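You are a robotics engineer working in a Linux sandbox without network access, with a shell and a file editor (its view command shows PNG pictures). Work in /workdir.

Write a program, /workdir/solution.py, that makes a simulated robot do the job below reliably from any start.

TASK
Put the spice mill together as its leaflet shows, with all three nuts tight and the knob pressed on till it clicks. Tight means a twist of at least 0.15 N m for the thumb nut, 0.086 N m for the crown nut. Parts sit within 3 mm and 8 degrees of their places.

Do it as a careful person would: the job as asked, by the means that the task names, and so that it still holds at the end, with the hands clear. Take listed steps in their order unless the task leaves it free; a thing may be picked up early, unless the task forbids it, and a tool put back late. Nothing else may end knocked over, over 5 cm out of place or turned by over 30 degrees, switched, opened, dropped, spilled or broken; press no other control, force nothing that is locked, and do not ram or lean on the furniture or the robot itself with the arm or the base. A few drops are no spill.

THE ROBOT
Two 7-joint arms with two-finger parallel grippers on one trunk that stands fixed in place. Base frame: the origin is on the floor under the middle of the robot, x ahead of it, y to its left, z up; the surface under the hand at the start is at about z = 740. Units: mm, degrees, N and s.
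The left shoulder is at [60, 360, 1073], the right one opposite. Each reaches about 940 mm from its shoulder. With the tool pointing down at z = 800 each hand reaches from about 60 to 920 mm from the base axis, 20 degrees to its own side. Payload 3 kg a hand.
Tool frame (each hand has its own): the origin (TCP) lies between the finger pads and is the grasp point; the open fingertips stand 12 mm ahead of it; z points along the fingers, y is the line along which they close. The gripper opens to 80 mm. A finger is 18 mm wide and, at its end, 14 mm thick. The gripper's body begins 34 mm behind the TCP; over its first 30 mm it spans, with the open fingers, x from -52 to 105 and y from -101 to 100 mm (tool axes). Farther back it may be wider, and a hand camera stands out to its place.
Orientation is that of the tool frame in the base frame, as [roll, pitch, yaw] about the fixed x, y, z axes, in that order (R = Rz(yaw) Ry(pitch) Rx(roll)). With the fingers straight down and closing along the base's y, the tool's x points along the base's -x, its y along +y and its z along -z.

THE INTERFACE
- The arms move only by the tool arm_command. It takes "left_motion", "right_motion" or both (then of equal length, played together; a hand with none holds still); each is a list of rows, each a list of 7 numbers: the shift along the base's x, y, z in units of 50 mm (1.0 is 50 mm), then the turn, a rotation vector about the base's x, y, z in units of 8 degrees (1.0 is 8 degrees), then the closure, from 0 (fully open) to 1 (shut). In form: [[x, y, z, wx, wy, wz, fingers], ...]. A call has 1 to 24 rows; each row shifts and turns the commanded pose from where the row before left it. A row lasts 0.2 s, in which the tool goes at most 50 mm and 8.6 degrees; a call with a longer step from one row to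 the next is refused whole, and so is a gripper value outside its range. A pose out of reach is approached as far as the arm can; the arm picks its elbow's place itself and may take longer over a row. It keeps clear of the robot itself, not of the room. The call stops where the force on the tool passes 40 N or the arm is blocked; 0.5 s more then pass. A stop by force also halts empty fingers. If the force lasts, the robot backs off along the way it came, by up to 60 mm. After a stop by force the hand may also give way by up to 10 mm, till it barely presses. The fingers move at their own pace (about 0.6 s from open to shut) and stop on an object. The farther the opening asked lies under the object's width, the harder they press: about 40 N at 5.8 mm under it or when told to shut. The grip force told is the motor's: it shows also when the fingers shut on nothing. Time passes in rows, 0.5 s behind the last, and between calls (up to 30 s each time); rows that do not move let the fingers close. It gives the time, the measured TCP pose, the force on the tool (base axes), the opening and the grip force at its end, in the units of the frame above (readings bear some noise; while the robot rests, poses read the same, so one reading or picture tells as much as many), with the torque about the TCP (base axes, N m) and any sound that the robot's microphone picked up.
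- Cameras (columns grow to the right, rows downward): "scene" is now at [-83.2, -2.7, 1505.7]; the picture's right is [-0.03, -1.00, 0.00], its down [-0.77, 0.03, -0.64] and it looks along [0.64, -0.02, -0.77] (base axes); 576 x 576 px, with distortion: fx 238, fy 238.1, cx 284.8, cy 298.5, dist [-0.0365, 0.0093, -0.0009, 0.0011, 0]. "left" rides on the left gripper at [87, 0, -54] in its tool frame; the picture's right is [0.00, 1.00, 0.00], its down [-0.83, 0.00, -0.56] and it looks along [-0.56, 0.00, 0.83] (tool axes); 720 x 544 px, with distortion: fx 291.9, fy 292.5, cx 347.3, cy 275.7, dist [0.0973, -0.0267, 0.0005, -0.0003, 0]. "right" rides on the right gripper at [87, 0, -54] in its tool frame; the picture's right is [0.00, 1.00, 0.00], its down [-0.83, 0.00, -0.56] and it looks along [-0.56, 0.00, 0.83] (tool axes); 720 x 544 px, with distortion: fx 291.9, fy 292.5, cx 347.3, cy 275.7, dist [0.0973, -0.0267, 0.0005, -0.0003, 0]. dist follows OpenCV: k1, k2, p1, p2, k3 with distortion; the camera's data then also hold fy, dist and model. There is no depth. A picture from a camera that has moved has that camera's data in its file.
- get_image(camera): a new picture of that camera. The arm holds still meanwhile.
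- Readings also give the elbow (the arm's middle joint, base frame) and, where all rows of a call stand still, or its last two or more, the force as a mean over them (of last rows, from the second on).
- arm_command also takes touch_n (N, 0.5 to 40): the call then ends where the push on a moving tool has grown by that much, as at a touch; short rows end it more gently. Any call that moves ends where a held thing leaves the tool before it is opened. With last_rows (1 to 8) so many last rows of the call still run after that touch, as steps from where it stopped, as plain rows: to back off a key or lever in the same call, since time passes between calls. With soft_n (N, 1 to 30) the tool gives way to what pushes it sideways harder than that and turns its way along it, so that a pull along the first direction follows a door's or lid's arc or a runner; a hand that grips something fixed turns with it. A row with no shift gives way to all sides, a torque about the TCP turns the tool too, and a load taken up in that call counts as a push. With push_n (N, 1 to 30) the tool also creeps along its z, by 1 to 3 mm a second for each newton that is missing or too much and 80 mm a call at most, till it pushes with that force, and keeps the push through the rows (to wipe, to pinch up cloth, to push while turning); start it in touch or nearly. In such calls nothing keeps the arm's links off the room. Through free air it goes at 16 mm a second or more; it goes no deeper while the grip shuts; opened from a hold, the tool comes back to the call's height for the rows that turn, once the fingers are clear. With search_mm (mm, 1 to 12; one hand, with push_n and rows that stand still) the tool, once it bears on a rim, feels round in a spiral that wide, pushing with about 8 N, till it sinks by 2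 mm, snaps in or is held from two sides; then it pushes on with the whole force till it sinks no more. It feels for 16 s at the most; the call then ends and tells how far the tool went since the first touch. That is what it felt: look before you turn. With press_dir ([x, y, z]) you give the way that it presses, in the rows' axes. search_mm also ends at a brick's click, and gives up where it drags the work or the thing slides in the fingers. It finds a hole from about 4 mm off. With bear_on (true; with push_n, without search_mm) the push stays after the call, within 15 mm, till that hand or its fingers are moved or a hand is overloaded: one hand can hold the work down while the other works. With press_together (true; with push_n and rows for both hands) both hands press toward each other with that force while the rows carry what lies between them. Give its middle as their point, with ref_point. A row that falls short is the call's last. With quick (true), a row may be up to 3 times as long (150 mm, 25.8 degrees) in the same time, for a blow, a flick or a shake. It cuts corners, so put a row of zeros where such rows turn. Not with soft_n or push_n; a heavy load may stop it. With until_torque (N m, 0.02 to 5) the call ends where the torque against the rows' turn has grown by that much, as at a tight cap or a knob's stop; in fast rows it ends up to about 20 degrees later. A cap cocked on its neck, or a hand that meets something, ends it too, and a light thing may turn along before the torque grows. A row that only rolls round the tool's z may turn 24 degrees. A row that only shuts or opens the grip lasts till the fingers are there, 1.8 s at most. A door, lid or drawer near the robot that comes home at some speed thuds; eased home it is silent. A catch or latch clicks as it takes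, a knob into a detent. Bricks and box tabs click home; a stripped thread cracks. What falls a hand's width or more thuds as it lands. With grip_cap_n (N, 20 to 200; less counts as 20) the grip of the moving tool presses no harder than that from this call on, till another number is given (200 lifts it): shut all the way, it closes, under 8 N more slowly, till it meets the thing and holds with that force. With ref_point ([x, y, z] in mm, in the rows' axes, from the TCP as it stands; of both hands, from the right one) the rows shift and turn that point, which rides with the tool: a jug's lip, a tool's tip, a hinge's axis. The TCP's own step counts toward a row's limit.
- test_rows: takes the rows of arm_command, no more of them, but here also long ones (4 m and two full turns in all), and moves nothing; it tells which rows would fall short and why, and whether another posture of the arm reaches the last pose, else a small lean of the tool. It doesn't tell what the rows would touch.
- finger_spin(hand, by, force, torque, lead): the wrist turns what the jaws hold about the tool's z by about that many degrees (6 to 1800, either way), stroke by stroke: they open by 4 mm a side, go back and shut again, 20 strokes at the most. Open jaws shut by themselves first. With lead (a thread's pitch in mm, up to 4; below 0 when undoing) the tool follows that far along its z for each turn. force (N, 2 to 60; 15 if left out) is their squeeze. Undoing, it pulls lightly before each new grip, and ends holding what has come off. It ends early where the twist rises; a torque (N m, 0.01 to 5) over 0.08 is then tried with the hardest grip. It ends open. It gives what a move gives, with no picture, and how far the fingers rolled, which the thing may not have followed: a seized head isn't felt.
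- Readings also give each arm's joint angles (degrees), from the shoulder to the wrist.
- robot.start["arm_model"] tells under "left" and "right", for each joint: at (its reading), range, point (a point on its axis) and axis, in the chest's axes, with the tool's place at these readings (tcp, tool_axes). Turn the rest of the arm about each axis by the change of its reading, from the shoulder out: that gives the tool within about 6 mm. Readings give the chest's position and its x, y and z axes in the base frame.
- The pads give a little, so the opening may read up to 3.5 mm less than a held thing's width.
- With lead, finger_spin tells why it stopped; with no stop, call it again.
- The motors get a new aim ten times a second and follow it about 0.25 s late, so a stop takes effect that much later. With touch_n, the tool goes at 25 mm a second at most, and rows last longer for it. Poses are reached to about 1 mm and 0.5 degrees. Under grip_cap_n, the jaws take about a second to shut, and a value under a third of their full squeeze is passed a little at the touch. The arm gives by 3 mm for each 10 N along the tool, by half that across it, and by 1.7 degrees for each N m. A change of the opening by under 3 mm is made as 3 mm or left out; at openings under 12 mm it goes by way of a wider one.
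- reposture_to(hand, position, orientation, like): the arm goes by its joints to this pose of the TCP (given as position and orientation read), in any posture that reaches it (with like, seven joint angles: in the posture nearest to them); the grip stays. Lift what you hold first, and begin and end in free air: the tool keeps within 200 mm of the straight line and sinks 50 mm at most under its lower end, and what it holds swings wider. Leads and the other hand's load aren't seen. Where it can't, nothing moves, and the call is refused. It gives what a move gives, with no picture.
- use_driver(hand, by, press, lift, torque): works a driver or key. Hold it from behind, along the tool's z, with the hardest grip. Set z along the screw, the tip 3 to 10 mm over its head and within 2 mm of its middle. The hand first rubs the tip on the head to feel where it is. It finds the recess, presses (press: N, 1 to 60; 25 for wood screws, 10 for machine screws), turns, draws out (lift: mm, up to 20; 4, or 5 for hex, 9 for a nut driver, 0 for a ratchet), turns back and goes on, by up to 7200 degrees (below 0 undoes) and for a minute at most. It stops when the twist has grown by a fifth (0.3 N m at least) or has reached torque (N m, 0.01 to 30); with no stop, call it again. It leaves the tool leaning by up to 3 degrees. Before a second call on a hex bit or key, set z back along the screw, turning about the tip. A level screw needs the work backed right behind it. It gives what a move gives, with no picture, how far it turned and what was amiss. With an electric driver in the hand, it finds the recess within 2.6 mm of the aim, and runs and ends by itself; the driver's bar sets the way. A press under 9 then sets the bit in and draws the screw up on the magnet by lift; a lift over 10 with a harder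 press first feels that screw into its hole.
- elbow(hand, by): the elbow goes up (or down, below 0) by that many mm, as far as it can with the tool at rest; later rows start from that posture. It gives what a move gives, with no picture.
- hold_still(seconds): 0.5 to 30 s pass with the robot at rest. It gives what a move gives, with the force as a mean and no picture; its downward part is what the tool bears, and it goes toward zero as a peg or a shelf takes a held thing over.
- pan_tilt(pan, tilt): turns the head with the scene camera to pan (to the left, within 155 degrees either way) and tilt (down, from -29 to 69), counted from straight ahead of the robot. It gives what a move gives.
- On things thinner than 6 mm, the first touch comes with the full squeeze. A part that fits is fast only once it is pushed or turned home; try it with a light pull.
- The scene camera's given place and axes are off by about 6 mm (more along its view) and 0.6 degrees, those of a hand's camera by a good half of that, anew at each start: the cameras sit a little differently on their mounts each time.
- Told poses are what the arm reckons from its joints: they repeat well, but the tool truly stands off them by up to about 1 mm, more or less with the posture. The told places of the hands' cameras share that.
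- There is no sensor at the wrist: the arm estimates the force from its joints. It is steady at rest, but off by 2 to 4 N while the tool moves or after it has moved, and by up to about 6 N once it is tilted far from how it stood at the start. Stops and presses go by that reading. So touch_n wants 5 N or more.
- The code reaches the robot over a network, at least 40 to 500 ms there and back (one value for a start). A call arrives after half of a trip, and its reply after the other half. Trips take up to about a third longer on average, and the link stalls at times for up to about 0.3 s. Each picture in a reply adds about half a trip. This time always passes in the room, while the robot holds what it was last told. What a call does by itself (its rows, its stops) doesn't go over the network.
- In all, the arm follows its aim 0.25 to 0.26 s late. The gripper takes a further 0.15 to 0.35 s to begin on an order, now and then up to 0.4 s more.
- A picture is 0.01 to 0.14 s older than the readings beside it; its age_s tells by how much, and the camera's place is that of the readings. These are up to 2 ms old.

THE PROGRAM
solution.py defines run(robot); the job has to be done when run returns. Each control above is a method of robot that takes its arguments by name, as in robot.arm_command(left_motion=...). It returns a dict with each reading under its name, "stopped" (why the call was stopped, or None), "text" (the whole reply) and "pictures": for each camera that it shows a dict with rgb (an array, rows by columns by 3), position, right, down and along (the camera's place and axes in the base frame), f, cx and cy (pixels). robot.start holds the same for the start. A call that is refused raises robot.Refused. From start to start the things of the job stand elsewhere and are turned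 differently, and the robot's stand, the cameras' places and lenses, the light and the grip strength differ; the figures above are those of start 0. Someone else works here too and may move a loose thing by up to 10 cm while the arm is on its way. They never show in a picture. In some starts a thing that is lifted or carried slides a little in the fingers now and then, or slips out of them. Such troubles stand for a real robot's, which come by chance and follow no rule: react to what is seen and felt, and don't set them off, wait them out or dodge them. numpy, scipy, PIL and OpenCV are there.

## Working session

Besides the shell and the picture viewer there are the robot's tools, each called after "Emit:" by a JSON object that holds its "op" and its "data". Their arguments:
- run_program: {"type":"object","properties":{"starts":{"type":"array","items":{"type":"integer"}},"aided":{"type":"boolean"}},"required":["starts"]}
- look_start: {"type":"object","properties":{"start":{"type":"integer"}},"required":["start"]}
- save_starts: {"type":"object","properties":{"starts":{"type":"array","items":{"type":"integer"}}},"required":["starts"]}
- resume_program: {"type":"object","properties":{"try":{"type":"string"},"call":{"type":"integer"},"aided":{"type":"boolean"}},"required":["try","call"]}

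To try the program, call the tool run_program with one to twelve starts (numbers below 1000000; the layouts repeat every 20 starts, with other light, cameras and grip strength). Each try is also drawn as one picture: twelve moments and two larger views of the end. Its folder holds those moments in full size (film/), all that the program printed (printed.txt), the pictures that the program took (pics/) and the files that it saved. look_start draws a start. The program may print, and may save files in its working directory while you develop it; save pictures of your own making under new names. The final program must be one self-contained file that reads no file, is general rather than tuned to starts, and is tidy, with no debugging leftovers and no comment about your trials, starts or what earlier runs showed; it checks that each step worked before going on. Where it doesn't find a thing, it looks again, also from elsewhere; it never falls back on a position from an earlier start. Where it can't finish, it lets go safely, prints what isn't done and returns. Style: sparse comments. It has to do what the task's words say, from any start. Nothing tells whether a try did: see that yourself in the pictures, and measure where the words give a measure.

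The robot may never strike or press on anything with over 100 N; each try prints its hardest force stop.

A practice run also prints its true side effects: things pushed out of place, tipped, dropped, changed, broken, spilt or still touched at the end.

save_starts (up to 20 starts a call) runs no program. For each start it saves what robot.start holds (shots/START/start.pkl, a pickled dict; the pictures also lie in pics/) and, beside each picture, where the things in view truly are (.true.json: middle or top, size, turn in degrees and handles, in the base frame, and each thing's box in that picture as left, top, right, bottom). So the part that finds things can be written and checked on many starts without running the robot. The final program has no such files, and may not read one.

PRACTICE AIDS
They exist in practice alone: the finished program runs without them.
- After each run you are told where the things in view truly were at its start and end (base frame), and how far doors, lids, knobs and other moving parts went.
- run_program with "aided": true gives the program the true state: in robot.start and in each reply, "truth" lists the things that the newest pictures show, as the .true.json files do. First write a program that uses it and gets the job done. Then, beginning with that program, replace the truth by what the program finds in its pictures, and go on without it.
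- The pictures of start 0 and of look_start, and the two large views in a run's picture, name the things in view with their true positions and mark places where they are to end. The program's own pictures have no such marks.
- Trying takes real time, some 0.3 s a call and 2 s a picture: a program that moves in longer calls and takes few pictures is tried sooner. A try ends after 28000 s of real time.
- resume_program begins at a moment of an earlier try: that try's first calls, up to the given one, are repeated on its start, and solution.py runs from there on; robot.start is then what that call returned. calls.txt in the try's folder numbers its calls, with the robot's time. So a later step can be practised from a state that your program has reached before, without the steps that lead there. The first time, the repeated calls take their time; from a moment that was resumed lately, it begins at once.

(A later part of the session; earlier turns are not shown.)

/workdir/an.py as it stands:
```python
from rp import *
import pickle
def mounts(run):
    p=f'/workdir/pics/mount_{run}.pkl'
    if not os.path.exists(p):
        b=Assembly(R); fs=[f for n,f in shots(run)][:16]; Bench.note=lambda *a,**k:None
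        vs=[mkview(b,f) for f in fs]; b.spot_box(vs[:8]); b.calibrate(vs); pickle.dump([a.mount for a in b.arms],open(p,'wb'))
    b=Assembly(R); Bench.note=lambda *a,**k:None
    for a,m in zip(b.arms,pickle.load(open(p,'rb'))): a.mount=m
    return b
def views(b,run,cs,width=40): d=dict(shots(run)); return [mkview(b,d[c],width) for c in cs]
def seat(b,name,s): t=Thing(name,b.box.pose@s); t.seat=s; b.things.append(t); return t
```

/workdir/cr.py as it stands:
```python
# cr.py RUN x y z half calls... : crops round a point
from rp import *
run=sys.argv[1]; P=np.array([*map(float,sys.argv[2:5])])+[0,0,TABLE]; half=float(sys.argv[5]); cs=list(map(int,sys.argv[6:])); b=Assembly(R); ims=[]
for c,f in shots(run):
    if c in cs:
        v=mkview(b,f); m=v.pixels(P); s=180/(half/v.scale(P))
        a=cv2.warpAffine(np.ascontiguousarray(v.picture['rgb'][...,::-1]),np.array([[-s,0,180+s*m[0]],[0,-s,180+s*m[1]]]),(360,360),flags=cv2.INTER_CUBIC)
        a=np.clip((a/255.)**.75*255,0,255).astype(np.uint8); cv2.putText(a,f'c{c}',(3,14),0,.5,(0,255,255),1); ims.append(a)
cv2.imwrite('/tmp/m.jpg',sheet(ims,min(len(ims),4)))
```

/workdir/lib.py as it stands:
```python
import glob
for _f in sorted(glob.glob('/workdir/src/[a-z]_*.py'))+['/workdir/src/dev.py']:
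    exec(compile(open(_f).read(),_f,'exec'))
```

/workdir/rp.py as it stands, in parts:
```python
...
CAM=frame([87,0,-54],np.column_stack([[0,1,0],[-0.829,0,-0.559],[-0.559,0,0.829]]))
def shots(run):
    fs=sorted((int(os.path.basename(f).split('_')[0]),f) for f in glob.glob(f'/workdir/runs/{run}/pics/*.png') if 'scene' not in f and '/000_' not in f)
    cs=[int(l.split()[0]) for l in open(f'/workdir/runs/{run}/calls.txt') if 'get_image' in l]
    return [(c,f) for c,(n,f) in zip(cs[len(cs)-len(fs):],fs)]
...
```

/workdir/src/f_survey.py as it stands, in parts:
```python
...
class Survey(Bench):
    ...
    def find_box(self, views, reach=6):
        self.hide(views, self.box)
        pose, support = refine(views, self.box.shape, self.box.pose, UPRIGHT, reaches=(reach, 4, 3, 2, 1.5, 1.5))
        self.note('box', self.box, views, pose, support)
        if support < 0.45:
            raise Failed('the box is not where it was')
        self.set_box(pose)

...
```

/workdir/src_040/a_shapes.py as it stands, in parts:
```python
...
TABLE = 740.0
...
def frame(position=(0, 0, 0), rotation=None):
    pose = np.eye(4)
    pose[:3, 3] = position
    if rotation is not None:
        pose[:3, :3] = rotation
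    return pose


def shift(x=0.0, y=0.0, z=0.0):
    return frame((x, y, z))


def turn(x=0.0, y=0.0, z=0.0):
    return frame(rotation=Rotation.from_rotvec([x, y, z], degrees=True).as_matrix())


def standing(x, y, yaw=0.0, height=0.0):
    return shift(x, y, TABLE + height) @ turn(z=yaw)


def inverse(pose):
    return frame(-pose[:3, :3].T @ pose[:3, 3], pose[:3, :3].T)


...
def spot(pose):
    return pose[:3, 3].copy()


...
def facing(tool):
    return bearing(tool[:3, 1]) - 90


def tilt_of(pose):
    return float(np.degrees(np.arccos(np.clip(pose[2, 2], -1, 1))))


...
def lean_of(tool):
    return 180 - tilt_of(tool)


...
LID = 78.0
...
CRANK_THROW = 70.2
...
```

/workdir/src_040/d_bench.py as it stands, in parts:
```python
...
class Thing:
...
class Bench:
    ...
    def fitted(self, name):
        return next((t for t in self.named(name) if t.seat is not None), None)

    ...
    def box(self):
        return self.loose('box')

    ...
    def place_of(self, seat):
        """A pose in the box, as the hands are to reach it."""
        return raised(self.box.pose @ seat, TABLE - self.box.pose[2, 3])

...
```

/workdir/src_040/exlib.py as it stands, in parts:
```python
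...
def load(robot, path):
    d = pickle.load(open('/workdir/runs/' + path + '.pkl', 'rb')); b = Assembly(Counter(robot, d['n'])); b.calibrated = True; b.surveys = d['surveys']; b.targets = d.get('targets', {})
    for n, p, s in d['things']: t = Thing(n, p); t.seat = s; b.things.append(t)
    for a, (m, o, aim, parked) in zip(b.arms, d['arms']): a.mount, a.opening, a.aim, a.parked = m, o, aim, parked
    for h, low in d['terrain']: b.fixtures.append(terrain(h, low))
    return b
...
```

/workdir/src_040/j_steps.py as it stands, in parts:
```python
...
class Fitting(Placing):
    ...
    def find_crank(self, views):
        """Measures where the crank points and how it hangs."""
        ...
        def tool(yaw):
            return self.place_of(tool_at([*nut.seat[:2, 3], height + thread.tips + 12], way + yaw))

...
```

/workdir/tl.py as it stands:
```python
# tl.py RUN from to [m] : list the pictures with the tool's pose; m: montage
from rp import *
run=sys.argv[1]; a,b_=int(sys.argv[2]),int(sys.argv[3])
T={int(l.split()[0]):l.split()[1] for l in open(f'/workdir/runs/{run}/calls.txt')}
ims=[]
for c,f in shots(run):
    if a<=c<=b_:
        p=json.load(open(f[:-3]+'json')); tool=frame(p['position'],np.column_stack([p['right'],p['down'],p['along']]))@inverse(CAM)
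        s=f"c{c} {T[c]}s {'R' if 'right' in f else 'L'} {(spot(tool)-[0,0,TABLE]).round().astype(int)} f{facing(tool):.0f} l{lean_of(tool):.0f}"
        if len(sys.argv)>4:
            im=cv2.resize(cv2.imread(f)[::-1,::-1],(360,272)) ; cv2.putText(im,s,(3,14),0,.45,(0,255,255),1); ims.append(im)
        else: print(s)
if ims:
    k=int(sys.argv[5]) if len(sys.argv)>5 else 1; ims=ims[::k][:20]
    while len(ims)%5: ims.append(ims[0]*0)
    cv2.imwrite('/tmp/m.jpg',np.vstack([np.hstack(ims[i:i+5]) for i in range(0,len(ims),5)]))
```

View /tmp/m.jpg

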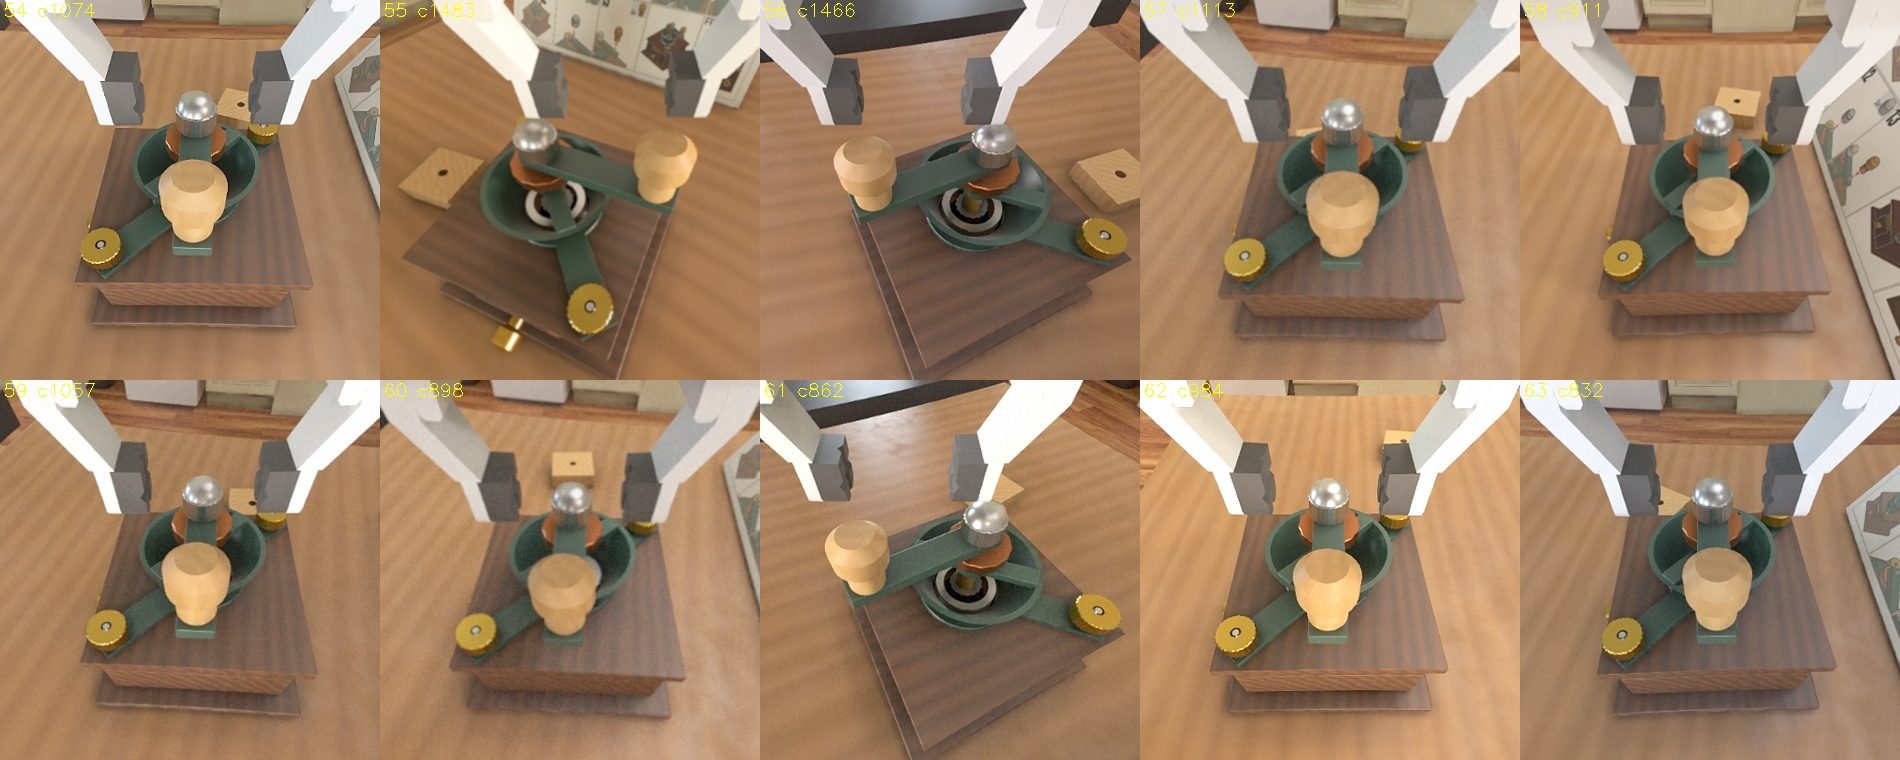

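```bash
cd /workdir; OMP_NUM_THREADS=1 python3 tl.py 040_start55 1130 1490 | grep -vE " 2[56][0-9]\] | (199|189|200|214)\] f-?(26|86|34|38|22|98) " | cut -c1-60; sed -n 960,1016p runs/040_start55/calls.txt | awk '{printf "%s:%s ",$1,$2}'; OMP_NUM_THREADS=1 python3 cr.py 040_start55 640 -151 155 45 960 969 1075 1085
```

```text
c1138 1877.5s L [437   2  75] f-74 l1
c1173 1933.7s L [599  57 190] f-38 l1
c1175 1935.9s L [ 528 -116  215] f-38 l25
c1179 1943.6s L [614 -69 200] f-97 l1
c1182 1950.2s L [436   2 181] f-144 l1
c1184 1953.6s L [436   1  75] f-74 l1
c1194 1964.5s L [436   2  29] f-74 l1
c1197 1968.8s L [ 640 -150  213] f-82 l1
c1207 1979.0s L [ 643 -149  172] f-82 l1
c1261 2058.6s L [435   3  72] f-73 l1
c1289 2099.6s R [ 617 -187  213] f26 l25
c1291 2103.0s R [613 -88 198] f86 l1
c1293 2107.3s R [613 -89 198] f-34 l1
c1297 2116.7s L [599  57 188] f-38 l1
c1299 2119.1s L [ 528 -116  213] f-38 l25
c1305 2132.0s L [435   1 180] f-144 l1
c1307 2135.5s L [436   1  74] f-74 l1
c1317 2146.9s L [435   1  29] f-74 l1
c1321 2152.2s L [ 643 -151  213] f-82 l1
c1331 2162.2s L [ 645 -148  172] f-82 l1
c1334 2180.6s L [ 648 -152  170] f-82 l1
c1388 2251.6s L [435   1  74] f-74 l1
c1420 2301.6s R [613 -90 198] f-34 l1
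c1423 2310.1s L [598  59 188] f-38 l1
c1425 2312.3s L [ 528 -115  213] f-38 l25
c1429 2320.0s L [614 -67 198] f-98 l1
c1432 2326.7s L [433   4 180] f-144 l1
c1434 2330.1s L [435   3  74] f-74 l1
c1440 2337.8s L [435   3  29] f-74 l1
c1443 2342.2s L [ 644 -148  212] f-83 l1
c1453 2352.0s L [ 649 -148  181] f-82 l1
c1465 2374.9s R [ 643 -128  195] f35 l1
c1467 2377.9s R [ 641 -128  195] f-255 l1
c1483 2397.5s R [ 640 -127  196] f31 l1
c1485 2400.7s R [ 638 -128  195] f-259 l1
960:1621.9 961:1623.1 962:1624.3 963:1625.3 964:1626.3 965:1627.4 966:1628.4 967:1629.8 968:1630.9 969:1631.0 970:1642.8 971:1644.2 972:1645.2 973:1646.3 974:1647.6 975:1649.0 976:1650.0 977:1651.3 978:1652.7 979:1653.7 980:1654.9 981:1656.3 982:1657.4 983:1658.4 984:1659.6 985:1661.1 986:1662.1 987:1663.3 988:1664.8 989:1666.0 990:1667.4 991:1668.4 992:1669.7 993:1671.1 994:1672.1 995:1673.1 996:1674.4 997:1675.8 998:1676.8 999:1677.8 1000:1679.1 1001:1680.5 1002:1681.5 1003:1682.5 1004:1683.8 1005:1685.2 1006:1686.2 1007:1687.3 1008:1688.5 1009:1689.9 1010:1691.2 1011:1692.0 1012:1692.8 1013:1693.8 1014:1696.5 1015:1696.6 1016:1698.0 
```

View /tmp/m.jpg

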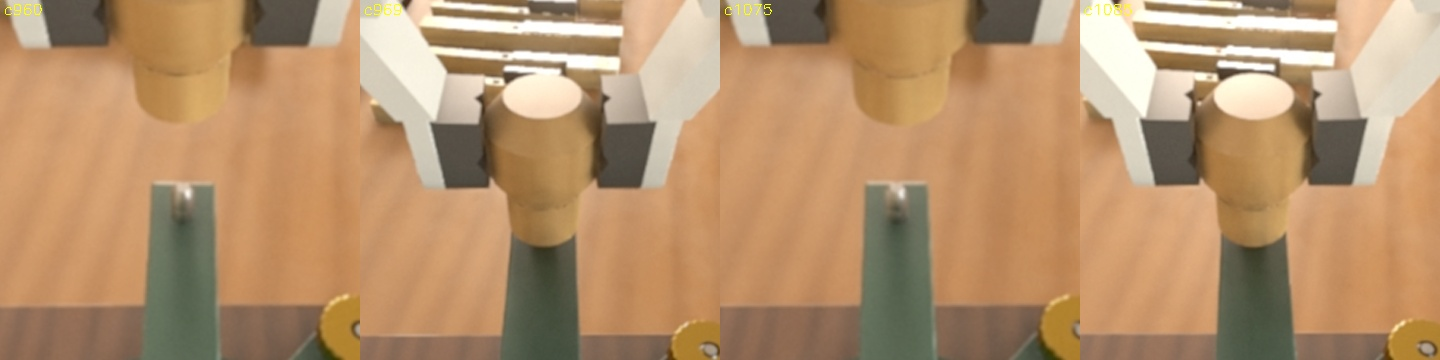

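```bash
cd /workdir; cat rp.py; cat > a55.py <<'E'
from an import *
run='040_start55'; b=mounts(run)
for c in (960,1075,1197,1321,1443):
    b.things=[Thing('box',standing(631,-79,-82))]
    seat(b,'hopper',shift(z=LID)@turn(z=-45)); seat(b,'collar',shift(z=125)); seat(b,'crank',shift(z=133)); seat(b,'crown nut',shift(z=141.3))
    vs=views(b,run,[c]); b.find_box(vs,10); y=b.find_crank(vs); s=b.fitted('crank').seat
    print(c,spot(b.box.pose).round(1),round(y,1),spot(s).round(1),round(tilt_of(s),1),spot(s@shift(CRANK_THROW,0,8)).round(1),spot(b.place_of(s@shift(CRANK_THROW,0,8))).round(1))
E
OMP_NUM_THREADS=1 python3 a55.py; grep -n "'knob'\|'crank'" src/a_shapes.py; grep -n "^TABLE\|^TIP\|^LID\|^BUSH\|^CRANK" src/a_shapes.py
```

```text
# replay helpers: views from a run's saved pictures
from lib import *
import json, types, sys, resource
class R:
    start=pickle.load(open('/workdir/shots/1/start.pkl','rb')); Refused=Exception
CAM=frame([87,0,-54],np.column_stack([[0,1,0],[-0.829,0,-0.559],[-0.559,0,0.829]]))
def shots(run):
    fs=sorted((int(os.path.basename(f).split('_')[0]),f) for f in glob.glob(f'/workdir/runs/{run}/pics/*.png') if 'scene' not in f and '/000_' not in f)
    cs=[int(l.split()[0]) for l in open(f'/workdir/runs/{run}/calls.txt') if 'get_image' in l]
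    return [(c,f) for c,(n,f) in zip(cs[len(cs)-len(fs):],fs)]
def mkview(b,f,width=80):
    p=json.load(open(f[:-3]+'json')); p['rgb']=cv2.imread(f)[...,::-1].copy(); arm=b.arms['right' in f]
    tool=frame(p['position'],np.column_stack([p['right'],p['down'],p['along']]))@inverse(CAM)
    v=View(p,types.SimpleNamespace(pose=tool,width=width,mount=arm.mount)); v.arm=arm; return v
def mem(): return resource.getrusage(resource.RUSAGE_SELF).ru_maxrss//1024
def survey(run,first=0,b=None):
    b=b or Assembly(R); fs=[f for n,f in shots(run) if n>=first][:16]; b.log=[]
    Bench.note=lambda self,tag,thing,views,pose,support,was=None: b.log.append((thing.name,pose,support)) if tag=='spotted' else None
    b.overview=lambda:[mkview(b,f) for f in fs[:8]]; b.box_views=lambda:[mkview(b,f) for f in fs[8:]]
    b.survey(); return b
if __name__=='__main__':
    print('base',mem()); t=time.time(); b=survey(sys.argv[1],int(sys.argv[2])); print(mem(),'MB',time.time()-t)
    for n,p,s in b.log: print(n,fmt(p),round(s,2))
960 [630.4 -78.9 739.7] -1.3 [  0.1   0.3 133.1] 6.6 [ 70.7  -1.4 133. ] [ 638.5 -149.2  873. ]
1075 [630.4 -79.2 739.3] 0.3 [  0.1   0.  133. ] 6.6 [ 70.8   0.4 133. ] [ 640.2 -149.2  873. ]
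1197 [630.5 -79.2 739.4] 2.5 [  0.    0.1 133. ] 7.3 [ 70.6   3.2 132.1] [ 643.2 -148.7  872.1]
1321 [630.5 -79.2 739.5] 4.0 [  0.1  -0.  133. ] 6.5 [ 70.5   4.9 133. ] [ 644.7 -148.4  873. ]
1443 [630.5 -79.2 739.5] 7.4 [  0.4  -0.3 132.7] 0.1 [ 70.    8.7 140.6] [ 648.5 -147.4  880.6]
279:    'crank': Shape(
286:    'knob': Shape(
11:TABLE = 740.0
222:LID = 78.0
223:BUSH = 64.0
224:TIP = 152.0
226:CRANK_THROW = 70.2
```

```bash
cd /workdir; cat > tr.py <<'E'
# tr.py RUN : the pictures before each new survey
from rp import *
run=sys.argv[1]; L=[]
for c,f in shots(run):
    p=json.load(open(f[:-3]+'json')); tool=frame(p['position'],np.column_stack([p['right'],p['down'],p['along']]))@inverse(CAM)
    L.append((c,f"c{c}{'R' if 'right' in f else 'L'}{(spot(tool)-[0,0,TABLE]).round().astype(int).tolist()}f{facing(tool):.0f}".replace(' ',''),abs(tool[2,3]-TABLE-260)<4 and lean_of(tool)>10))
for i,(c,s,ov) in enumerate(L):
    if ov and i>8 and not L[i-1][2]: print(run[-2:],*[x[1] for x in L[i-5:i+1]])
E
for s in 54 56 57 59 62; do OMP_NUM_THREADS=1 python3 tr.py 040_start$s; done
```

```text
54 c147L[382,217,60]f-60 c157L[383,217,14]f-60 c160L[619,-103,197]f-113 c162L[620,-103,197]f-43 c170L[384,216,62]f-60 c178L[470,370,259]f20
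54 c725R[619,-104,195]f-45 c728R[618,-103,195]f25 c730R[737,-347,179]f-40 c732R[737,-346,59]f30 c742R[737,-346,15]f30 c750R[501,-280,260]f20
54 c817R[619,-105,191]f17 c819R[618,-105,196]f-45 c821R[618,-104,195]f25 c825L[618,-103,195]f30 c828L[618,-103,195]f-40 c831L[520,330,260]f-0
56 c628R[587,-328,180]f15 c630R[586,-327,58]f85 c639R[587,-328,14]f84 c642R[581,-126,197]f-59 c646R[588,-326,60]f84 c653R[471,-372,260]f-20
56 c695R[587,-325,59]f86 c705R[588,-326,14]f85 c708R[580,-124,198]f-60 c714R[641,-90,166]f-61 c764R[587,-326,57]f85 c772R[499,-280,259]f21
56 c814R[587,-327,58]f86 c824R[587,-326,13]f85 c827R[574,-120,195]f-65 c837R[638,-90,164]f-66 c891R[587,-326,58]f85 c898R[520,-331,260]f-0
56 c934R[631,-75,195]f-44 c936R[632,-74,195]f27 c938R[588,-327,180]f15 c940R[587,-327,58]f85 c946R[587,-327,14]f85 c955R[471,-370,260]f-20
56 c1028R[632,-72,195]f-264 c1030R[633,-73,195]f26 c1032R[836,-359,181]f-40 c1034R[836,-359,60]f30 c1043R[836,-359,15]f30 c1051R[500,-280,259]f20
56 c1304R[659,-256,18]f83 c1308R[440,-19,63]f54 c1318L[431,-12,183]f34 c1321L[432,-12,65]f-36 c1331L[433,-12,22]f-36 c1344L[520,329,260]f-0
57 c64R[718,-75,154]f62 c76R[527,-85,181]f20 c78R[527,-6,180]f-20 c80R[631,-263,180]f-51 c82R[632,-262,72]f19 c85R[469,-370,261]f-20
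57 c353L[658,-44,229]f54 c362L[658,-45,191]f54 c366R[782,-246,180]f-25 c368R[781,-245,63]f45 c378R[781,-245,18]f45 c386R[499,-280,260]f20
57 c760R[855,-406,16]f14 c763R[426,-33,61]f44 c772L[425,-33,180]f-26 c774L[426,-33,59]f45 c784L[427,-30,14]f45 c792L[521,330,261]f0
59 c53L[533,3,181]f20 c55L[534,83,180]f-20 c59R[457,-40,180]f-18 c61R[456,-39,72]f52 c71R[456,-38,27]f52 c80R[469,-369,260]f-20
59 c280R[664,45,204]f40 c290R[665,44,161]f40 c321R[665,43,187]f40 c325L[688,377,181]f-43 c327L[688,379,89]f27 c334L[500,281,260]f-20
59 c767R[661,44,195]f-256 c769R[663,44,196]f33 c771R[657,-222,180]f-10 c774R[657,-221,60]f60 c779R[656,-223,15]f60 c787R[520,-330,259]f-0
62 c229L[600,-66,191]f-44 c231L[600,-67,197]f-108 c233L[600,-67,196]f-38 c235L[591,406,181]f-4 c237L[591,405,66]f-74 c244L[470,370,260]f20
```

```bash
cd /workdir; export OMP_NUM_THREADS=1; python3 cr.py 040_start54 737 -346 10 45 732 742 750 752; cp /tmp/m.jpg /tmp/m1.jpg; python3 cr.py 040_start56 640 -95 145 70 708 714 827 837; cp /tmp/m.jpg /tmp/m2.jpg; python3 cr.py 040_start56 587 -327 10 70 639 646 946 955; cp /tmp/m.jpg /tmp/m3.jpg; python3 -c "
import cv2,numpy as np
cv2.imwrite('/tmp/m.jpg',np.vstack([cv2.imread(f'/tmp/m{i}.jpg') for i in (1,2,3)]))"; for r in "54 742 750" "56 1043 1051" "59 779 787"; do set -- $r; sed -n "$2,$3p" runs/040_start$1/calls.txt | awk '{printf "%s:%s:%s ",$1,$2,substr($4,1,3)}'; echo; done
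```

```text
742:1304.2:get 743:1305.9:arm 744:1306.8:arm 745:1307.8:arm 746:1309.4:arm 747:1310.4:arm 748:1312.4:arm 749:1315.0:arm 750:1315.2:get 
1043:1673.1:get 1044:1674.7:arm 1045:1675.5:arm 1046:1676.3:arm 1047:1678.0:arm 1048:1678.8:arm 1049:1680.6:arm 1050:1683.4:arm 1051:1683.5:get 
779:1247.5:get 780:1249.0:arm 781:1249.8:arm 782:1250.6:arm 783:1251.8:arm 784:1252.6:arm 785:1254.4:arm 786:1257.8:arm 787:1257.9:get 
```

View /tmp/m.jpg

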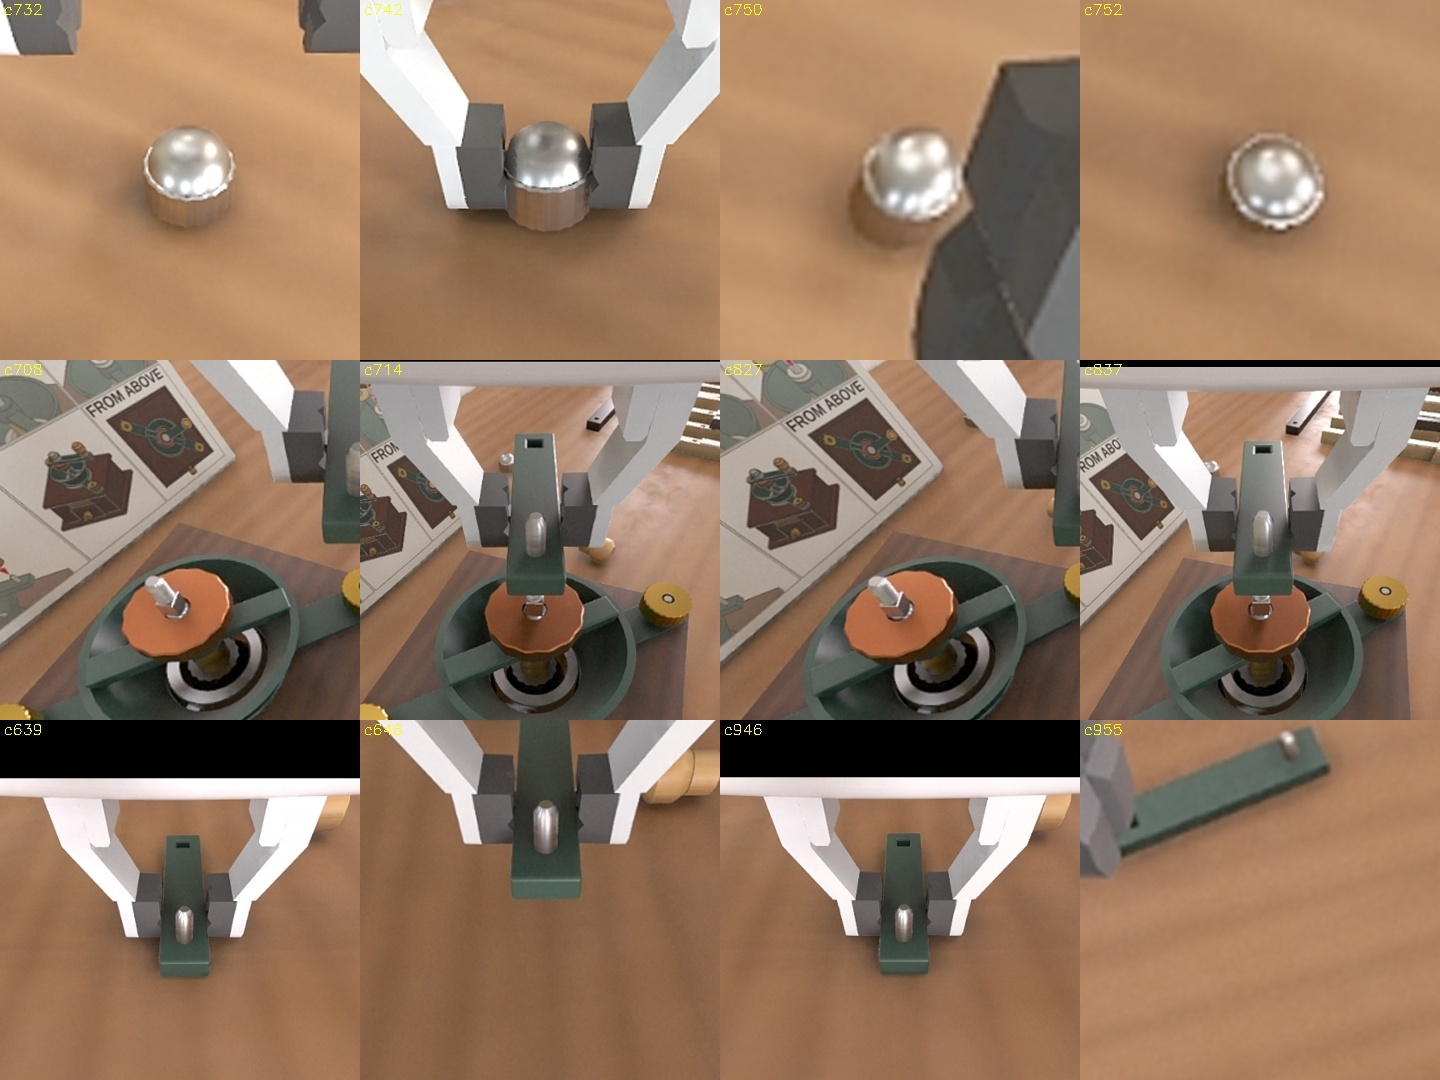

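```bash
cd /workdir; sed -n 215,318p src/a_shapes.py; sed -n 95,210p src/b_vision.py
```

```text
def bored(height, radius, bore):
    return Shape([Round(0, height, radius, outline=height > 10)], [circle(radius - 0.15, height, 36), circle(bore, height, 24)],
                 [Round(-1, height + 1, bore)], underside=[circle(radius - 0.15, 0, 36), circle(bore, 0, 24)])


LID = 78.0
BUSH = 64.0
TIP = 152.0
STUDS = ((58.3, -58.3), (-58.3, 58.3))
CRANK_THROW = 70.2

SHAPES = {
    'box': Shape(
        [Block(-85, 85, -85, 85, 0, 10), Block(-70, 70, -70, 70, 10, 70), Block(-76, 76, -76, 76, 70, LID)]
        + [Round(LID, 96, 3, at=s, outline=True) for s in STUDS],
        [rectangle(-76, 76, -76, 76, LID, 6), rectangle(-85, 85, -85, 85, 10, 14),
         both_ends(chain([(-23.1, 4.2), (-23.1, 23.1), (23.1, 23.1), (23.1, 4.2)], LID, 3)),
         both_ends(chain([(23.1, 4.2), (29.2, 4.2), (29.2, -4.2), (23.1, -4.2)], LID, 2)),
         circle(7.5, BUSH, 20), circle(4.5, BUSH, 14)],
        [Block(-23.1, 23.1, -23.1, 23.1, 70, 80), Block(-29.2, 29.2, -4.2, 4.2, 70, 80),
         Block(-17, 17, -17, 17, 60, 72), Block(-30.3, 30.3, -71, 36, 10, 48)], period=180),
    'drawer': Shape(
        [Block(-29, 29, 0, 100, 0, 35), Block(-32, 32, -8, 0, 0, 39.5), Block(-9, 9, -29, -8, 10, 28)],
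        [chain([(32, 0), (32, -8), (-32, -8), (-32, 0)], 39.5, 3)] + [line((x, 2, 0), (x, 100, 0), 14) for x in (-28.7, 28.7)],
        [Block(-25, 25, 4, 96, 4, 40)], period=360,
        underside=[rectangle(-32, 32, -8, 0, 0, 4), line((-29, 100, 0), (29, 100, 0))]
        + [line((s * x, y, 0), (s * x, y, 35)) for x, y in ((32, -8), (32, 0), (29, 100)) for s in (1, -1)],
        crests=[chain([(29, 2), (29, 99.7), (-29, 99.7), (-29, 2)], 35, 4), rectangle(25, -25, 4, 96, 35, 5)]),
    'drawer knob': Shape([Round(0, 8, 3, outline=True), Round(8, 19, 9.5, outline=True)], [circle(9.5, 8, 24), circle(9.5, 19, 24)]),
    'block': Shape([Block(-30, 30, -30, 30, 0, 22)], [rectangle(-30, 30, -30, 30, 22, 4)], period=90),
    'spindle': Shape(
        [Round(0, 16, 4.2, outline=True), Round(16, 18, 7.5), Round(18, 84, 4.5, outline=True),
         Block(-3.2, 3.2, -3.2, 3.2, 84, 92), Round(92, 103, 2.9, outline=True)],
        [circle(7.5, 18, 24)], period=90, underside=[circle(7.5, 16, 20), circle(4.2, 0, 10), circle(2.9, 103, 8), circle(4.5, 84, 10)]),
    'square': Shape(
        [Block(-3.2, 3.2, -3.2, 3.2, 85, 92), Round(92, 103, 2.9, outline=True)],
        [rectangle(-3.2, 3.2, -3.2, 3.2, 92, 0.8)]
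        + [line((x, y, 85.5), (x, y, 92), 7) for x in (-3.2, 3.2) for y in (-3.2, 3.2)], period=90),
    'tip': Shape([Round(TIP - 11, TIP, 2.9, outline=True)], [circle(2.5, TIP, 16)]),
    'cone': Shape([Round(0, 6, 14.9), Round(6, 20, 14.9, 11.5, outline=True)],
                  [circle(11.5, 20, 36), circle(4.75, 20, 24), circle(14.9, 0, 20)], [Round(-1, 21, 4.75)],
                  underside=[circle(14.9, 0, 21), circle(4.75, 0, 24)]),
    'ring': Shape(
        [Round(0, 16, 22.3), Block(-28.1, 28.1, -3.55, 3.55, 0, 8)],
        [circle(22.2, 16, 44), circle(16.65, 16, 36),
         both_ends(chain([(22.5, 3.55), (28.1, 3.55), (28.1, -3.55), (22.5, -3.55)], 7.8, 1.2))],
        [Round(-1, 17, 16.65)], period=180,
        underside=[circle(22.2, 0, 44), circle(16.65, 0, 36),
                   both_ends(chain([(22.5, 3.55), (28.1, 3.55), (28.1, -3.55), (22.5, -3.55)], 0.2, 1.2))]),
    'spacer': bored(20, 8, 4.7),
    'hopper': Shape(
        [Round(0, 3, 34), Round(3, 34, 26, 43.6), Block(-93.4, 93.4, -10.9, 10.9, 0, 3.4),
         Block(-40, 40, -6, 6, 30, 36), Round(30, 42, 10.5)],
        [circle(43.6, 34.2, 44), circle(40.5, 34.2, 36), circle(10.5, 41.8, 24), circle(4.85, 41.8, 20),
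         both_ends(chain([(46, 10.9), (93.4, 10.9), (93.4, -10.9), (46, -10.9)], 3.4, 3.5)),
         both_ends(circle(3.9, 3.4, 12, (82.5, 0))),
         both_ends(line((13, 6, 36), (38, 6, 36), 7)), both_ends(line((13, -6, 36), (38, -6, 36), 7))],
        [Round(3, 34.1, 23, 40.5)], period=180),
    'thumb nut': Shape([Round(0, 4, 6), Round(4, 14, 12.2, outline=True)], [circle(12.1, 14, 36), circle(2.8, 14, 20)],
                       underside=[circle(12.1, 4, 36), circle(6, 0, 28), circle(2.8, 0, 20)]),
    'washer': bored(5, 11, 4.7),
    'collar': bored(8, 18.8, 4.75),
    'crank': Shape(
        [Block(-10, 82, -9, 9, 0, 8), Round(8, 20, 3, at=(CRANK_THROW, 0), outline=True)],
        [rectangle(-10, 82, -9, 9, 7.8, 2.5), rectangle(-3.5, 3.5, -3.5, 3.5, 8, 1.4)], period=360,
        underside=[rectangle(-10, 82, -9, 9, 0.2, 2.5), rectangle(-3.5, 3.5, -3.5, 3.5, 0, 1.4)]
        + [line((x, y, 0), (x, y, 8), 4) for x in (-10, 82) for y in (-9, 9)]),
    'crown nut': Shape([Round(0, 12, 11.4, outline=True), Round(12, 16, 10.5, 8.5), Round(16, 19, 8.5, 3)],
                       [circle(11.3, 12, 40), circle(11.4, 0, 24)], underside=[circle(2.8, 0, 16)]),
    'knob': Shape(
        [Round(0, 13, 9.3, outline=True), Round(13, 18, 9.3, 13, outline=True),
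         Round(18, 29, 13, outline=True), Round(29, 34, 13, 7.6, outline=True)],
        [circle(9.2, 0, 20), circle(3, 0, 10), circle(9.3, 13, 16), circle(13, 29, 20), circle(7.6, 34, 16)],
        underside=[circle(13, 18, 20)]),
}


WRIST = Shape([Round(-70, -35, 45, 75), Round(-35, 70, 75)])
FAR = 30.0


def gap(a, pose_a, b, pose_b):
    """The distance between two shapes, counted up to FAR."""
    least = FAR
    for one, other, relative in ((a, b, inverse(pose_b) @ pose_a), (b, a, inverse(pose_a) @ pose_b)):
        points = apply(relative, one.skin)
        points = points[((points > other.low - FAR) & (points < other.high + FAR)).all(1)]
        if len(points):
            least = min(least, float(other.distance(points).min()))
    return least


@functools.lru_cache(None)
def hand_shape(width):
    """The gripper in its tool frame: z runs along the fingers."""
    w = width / 2
    fingers = [b for s in (1, -1) for b in (
        Block(-9, 9, s * w, s * (w + 14), -5, 12), Block(-9.5, 9.5, s * (w + 9), s * (w + 21), -15, -5),
        Block(-10.5, 10.5, s * (w + 12), s * (w + 27), -34, -15))]
    return Shape(fingers + [
        Block(-21, 21, -101, 101, -105, -34), Block(-53, -21, -17, 17, -82, -43), Block(21, 75, -6, 6, -97, -70),
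        Block(73, 110, -16, 16, -84, -47), Round(-250, -105, 47)])
            ends = (np.stack([shape.low - 1, shape.high + 1])[:, None] - local) / np.where(way == 0, 1e-9, way)
            near = np.maximum(ends.min(0).max(1), 1.5)
            far = np.minimum(ends.max(0).min(1), length[:, 0] - 32)
            hit = seen & (far > near)
            if hit.any():
                steps = near[hit, None, None] + shares * (far - near)[hit, None, None]
                seen[hit] = shape.distance(local[hit, None] + steps * way[hit, None]).min(1) > 0.3
        return seen

    def edges(self, shape, pose):
        """The shape's edge samples that show in this picture, in the shape's frame."""
        edges = shape.contour(pose, spot(self.pose))
        return edges[self.sees(apply(pose, edges[:, :3]), (shape, pose))]

    def normals(self, points, tangents):
        pixels = self.pixels(points)
        along = self.pixels(points + 0.1 * tangents) - pixels
        along /= np.linalg.norm(along, axis=-1, keepdims=True) + 1e-9
        return pixels, np.stack([-along[..., 1], along[..., 0]], -1)

    def strength(self, pixels, normals, blur):
        """From 0 to 1: how clearly an edge with these normals runs through these pixels."""
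        corners = np.clip([pixels.reshape(-1, 2).min(0) - 14, pixels.reshape(-1, 2).max(0) + 14], [[0], [8]], self.size - [[8], [0]])
        (left, top), (right, bottom) = corners.astype(int)
        tensor = edge_tensor(self.image[top:bottom, left:right] / GAIN, blur)
        xx, xy, yy = np.moveaxis(self.sample(pixels - (left, top), tensor), -1, 0)
        across = xx * normals[..., 0] ** 2 + 2 * xy * normals[..., 0] * normals[..., 1] + yy * normals[..., 1] ** 2
        across, along = np.sqrt(np.maximum(across, 0)), np.sqrt(np.maximum(xx + yy - across, 0))
        return np.maximum(across - along, 0) / (across + 2 * self.floor) * self.within(pixels)

    def snap(self, pixels, normals, reach):
        """The offset along each normal to the nearest clear edge, and a weight for it."""
        offsets = np.arange(-reach - 1, reach + 1.01, 0.5)
        along = normals[:, None, ::-1] * [1, -1]
        track = pixels[:, None] + offsets[:, None] * normals[:, None]
        profile = sum(self.sample(track + k * along) for k in (-1, 0, 1)) / 3
        slope, offsets = np.linalg.norm(profile[:, 2:] - profile[:, :-2], axis=2), offsets[1:-1]
        peak = (slope[:, 1:-1] >= slope[:, :-2]) & (slope[:, 1:-1] >= slope[:, 2:])
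        best = np.argmax(peak * slope[:, 1:-1] * np.exp(-0.5 * (offsets[1:-1] / (0.7 * reach)) ** 2), 1)
        rows = np.arange(len(best))
        a, b, c = (slope[rows, best + k] for k in range(3))
        found = offsets[best + 1] + 0.5 * np.clip(0.5 * (a - c) / (a - 2 * b + c - 1e-9), -1, 1)
        return found, peak[rows, best] * np.clip((b - 0.5 * self.floor) / (1.5 * self.floor), 0, 1)


def rate(views, shape, pose, moves, blur):
    """The edge score of the shape after each of the moves, which are poses in its own frame."""
    total, count = np.zeros(len(moves)), 0
    poses = pose @ np.asarray(moves)
    for view in views:
        edges = view.edges(shape, pose)
        if len(edges) < 8:
            continue
        points = edges[:, :3] @ poses[:, :3, :3].transpose(0, 2, 1) + poses[:, None, :3, 3]
        tangents = edges[:, 3:] @ poses[:, :3, :3].transpose(0, 2, 1)
        total += view.strength(*view.normals(points, tangents), blur).sum(1)
        count += len(edges)
    return total / max(count, 40)


def sweep(views, shape, pose, reach, step, yaws=(0,), axes=np.eye(3)[:2]):
    """The best pose on a grid along two axes and over the yaws, with its score."""
    offsets = np.arange(-np.floor(reach / step), np.floor(reach / step) + 1) * step
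    grid = np.array([a * axes[0] + b * axes[1] for a in offsets for b in offsets if np.hypot(a, b) <= reach + step / 2])
    blur = round(float(np.clip(0.5 * step / min(v.scale(spot(pose)) for v in views), 0.6, 4)) * 2) / 2
    best = (-1.0, pose)
    for yaw in yaws:
        pivot = apply(pose, shape.middle)
        start = frame(pivot) @ turn(z=yaw) @ frame(-pivot) @ pose
        moves = np.tile(np.eye(4), (len(grid), 1, 1))
        moves[:, :3, 3] = grid @ start[:3, :3]
        scores = rate(views, shape, start, moves, blur)
        if scores.max() > best[0]:
            best = (float(scores.max()), start @ moves[scores.argmax()])
    return best[1], best[0]


UPRIGHT = (20, 20, 0.7, 0.01, 0.01, 20)


def refine(views, shape, pose, spread, axes=np.eye(3), pivot=(0, 0, 0), reaches=(3, 2, 1.5, 1.5), mount=False):
    """Fits the pose to the edges. spread holds the prior's three shifts and turns along axes; with mount, the
    camera's seat is fitted too. Returns the pose and the share of the edge samples that found their edge."""
    weight = 1 / np.square([*spread] + ([3, 3, 3, 0.4, 0.4, 0.4] if mount else []))
    total, support = np.zeros(len(weight)), 0.0
    for reach in reaches:
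        centre = apply(pose, pivot)
        rows, gaps, trust = [], [], []
        for view in views:
            edges = view.edges(shape, pose)
            if not len(edges):
                continue
            points = apply(pose, edges[:, :3])
            pixels, normals = view.normals(points, edges[:, 3:] @ pose[:3, :3].T)
            found, clear = view.snap(pixels, normals, reach)
            pull = np.column_stack([((view.pixels(points + 0.1 * e) - pixels) * normals).sum(1) * 10 for e in np.eye(3)])
            row = [pull @ axes, np.radians(np.cross(points - centre, pull)) @ axes]
            if mount:
                row += [-pull @ view.pose[:3, :3], -np.radians(np.cross(points - spot(view.pose), pull)) @ view.pose[:3, :3]]
            rows.append(np.hstack(row))
            gaps.append(found)
            trust.append(clear)
        if sum(map(len, rows)) < 12:
            return pose, 0.0
        rows, gaps, trust = np.vstack(rows), np.concatenate(gaps), np.concatenate(trust)
        step = np.zeros(len(weight))
        for _ in range(6):
            w = trust / (1 + ((gaps - rows @ step) / (reach / 3)) ** 2)
            step = np.linalg.solve(rows.T @ (rows * w[:, None]) + np.diag(weight), rows.T @ (w * gaps) - weight * total)
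        total += step
        support = float((trust * (abs(gaps - rows @ step) < 0.9)).sum() / max(len(trust), 30))
        pose = frame(centre + axes @ step[:3]) @ turn(*(axes @ step[3:6])) @ frame(-centre) @ pose
        if mount:
            for view in views:
                view.pose = view.pose @ frame(step[6:9]) @ turn(*step[9:])
    return pose, support
```

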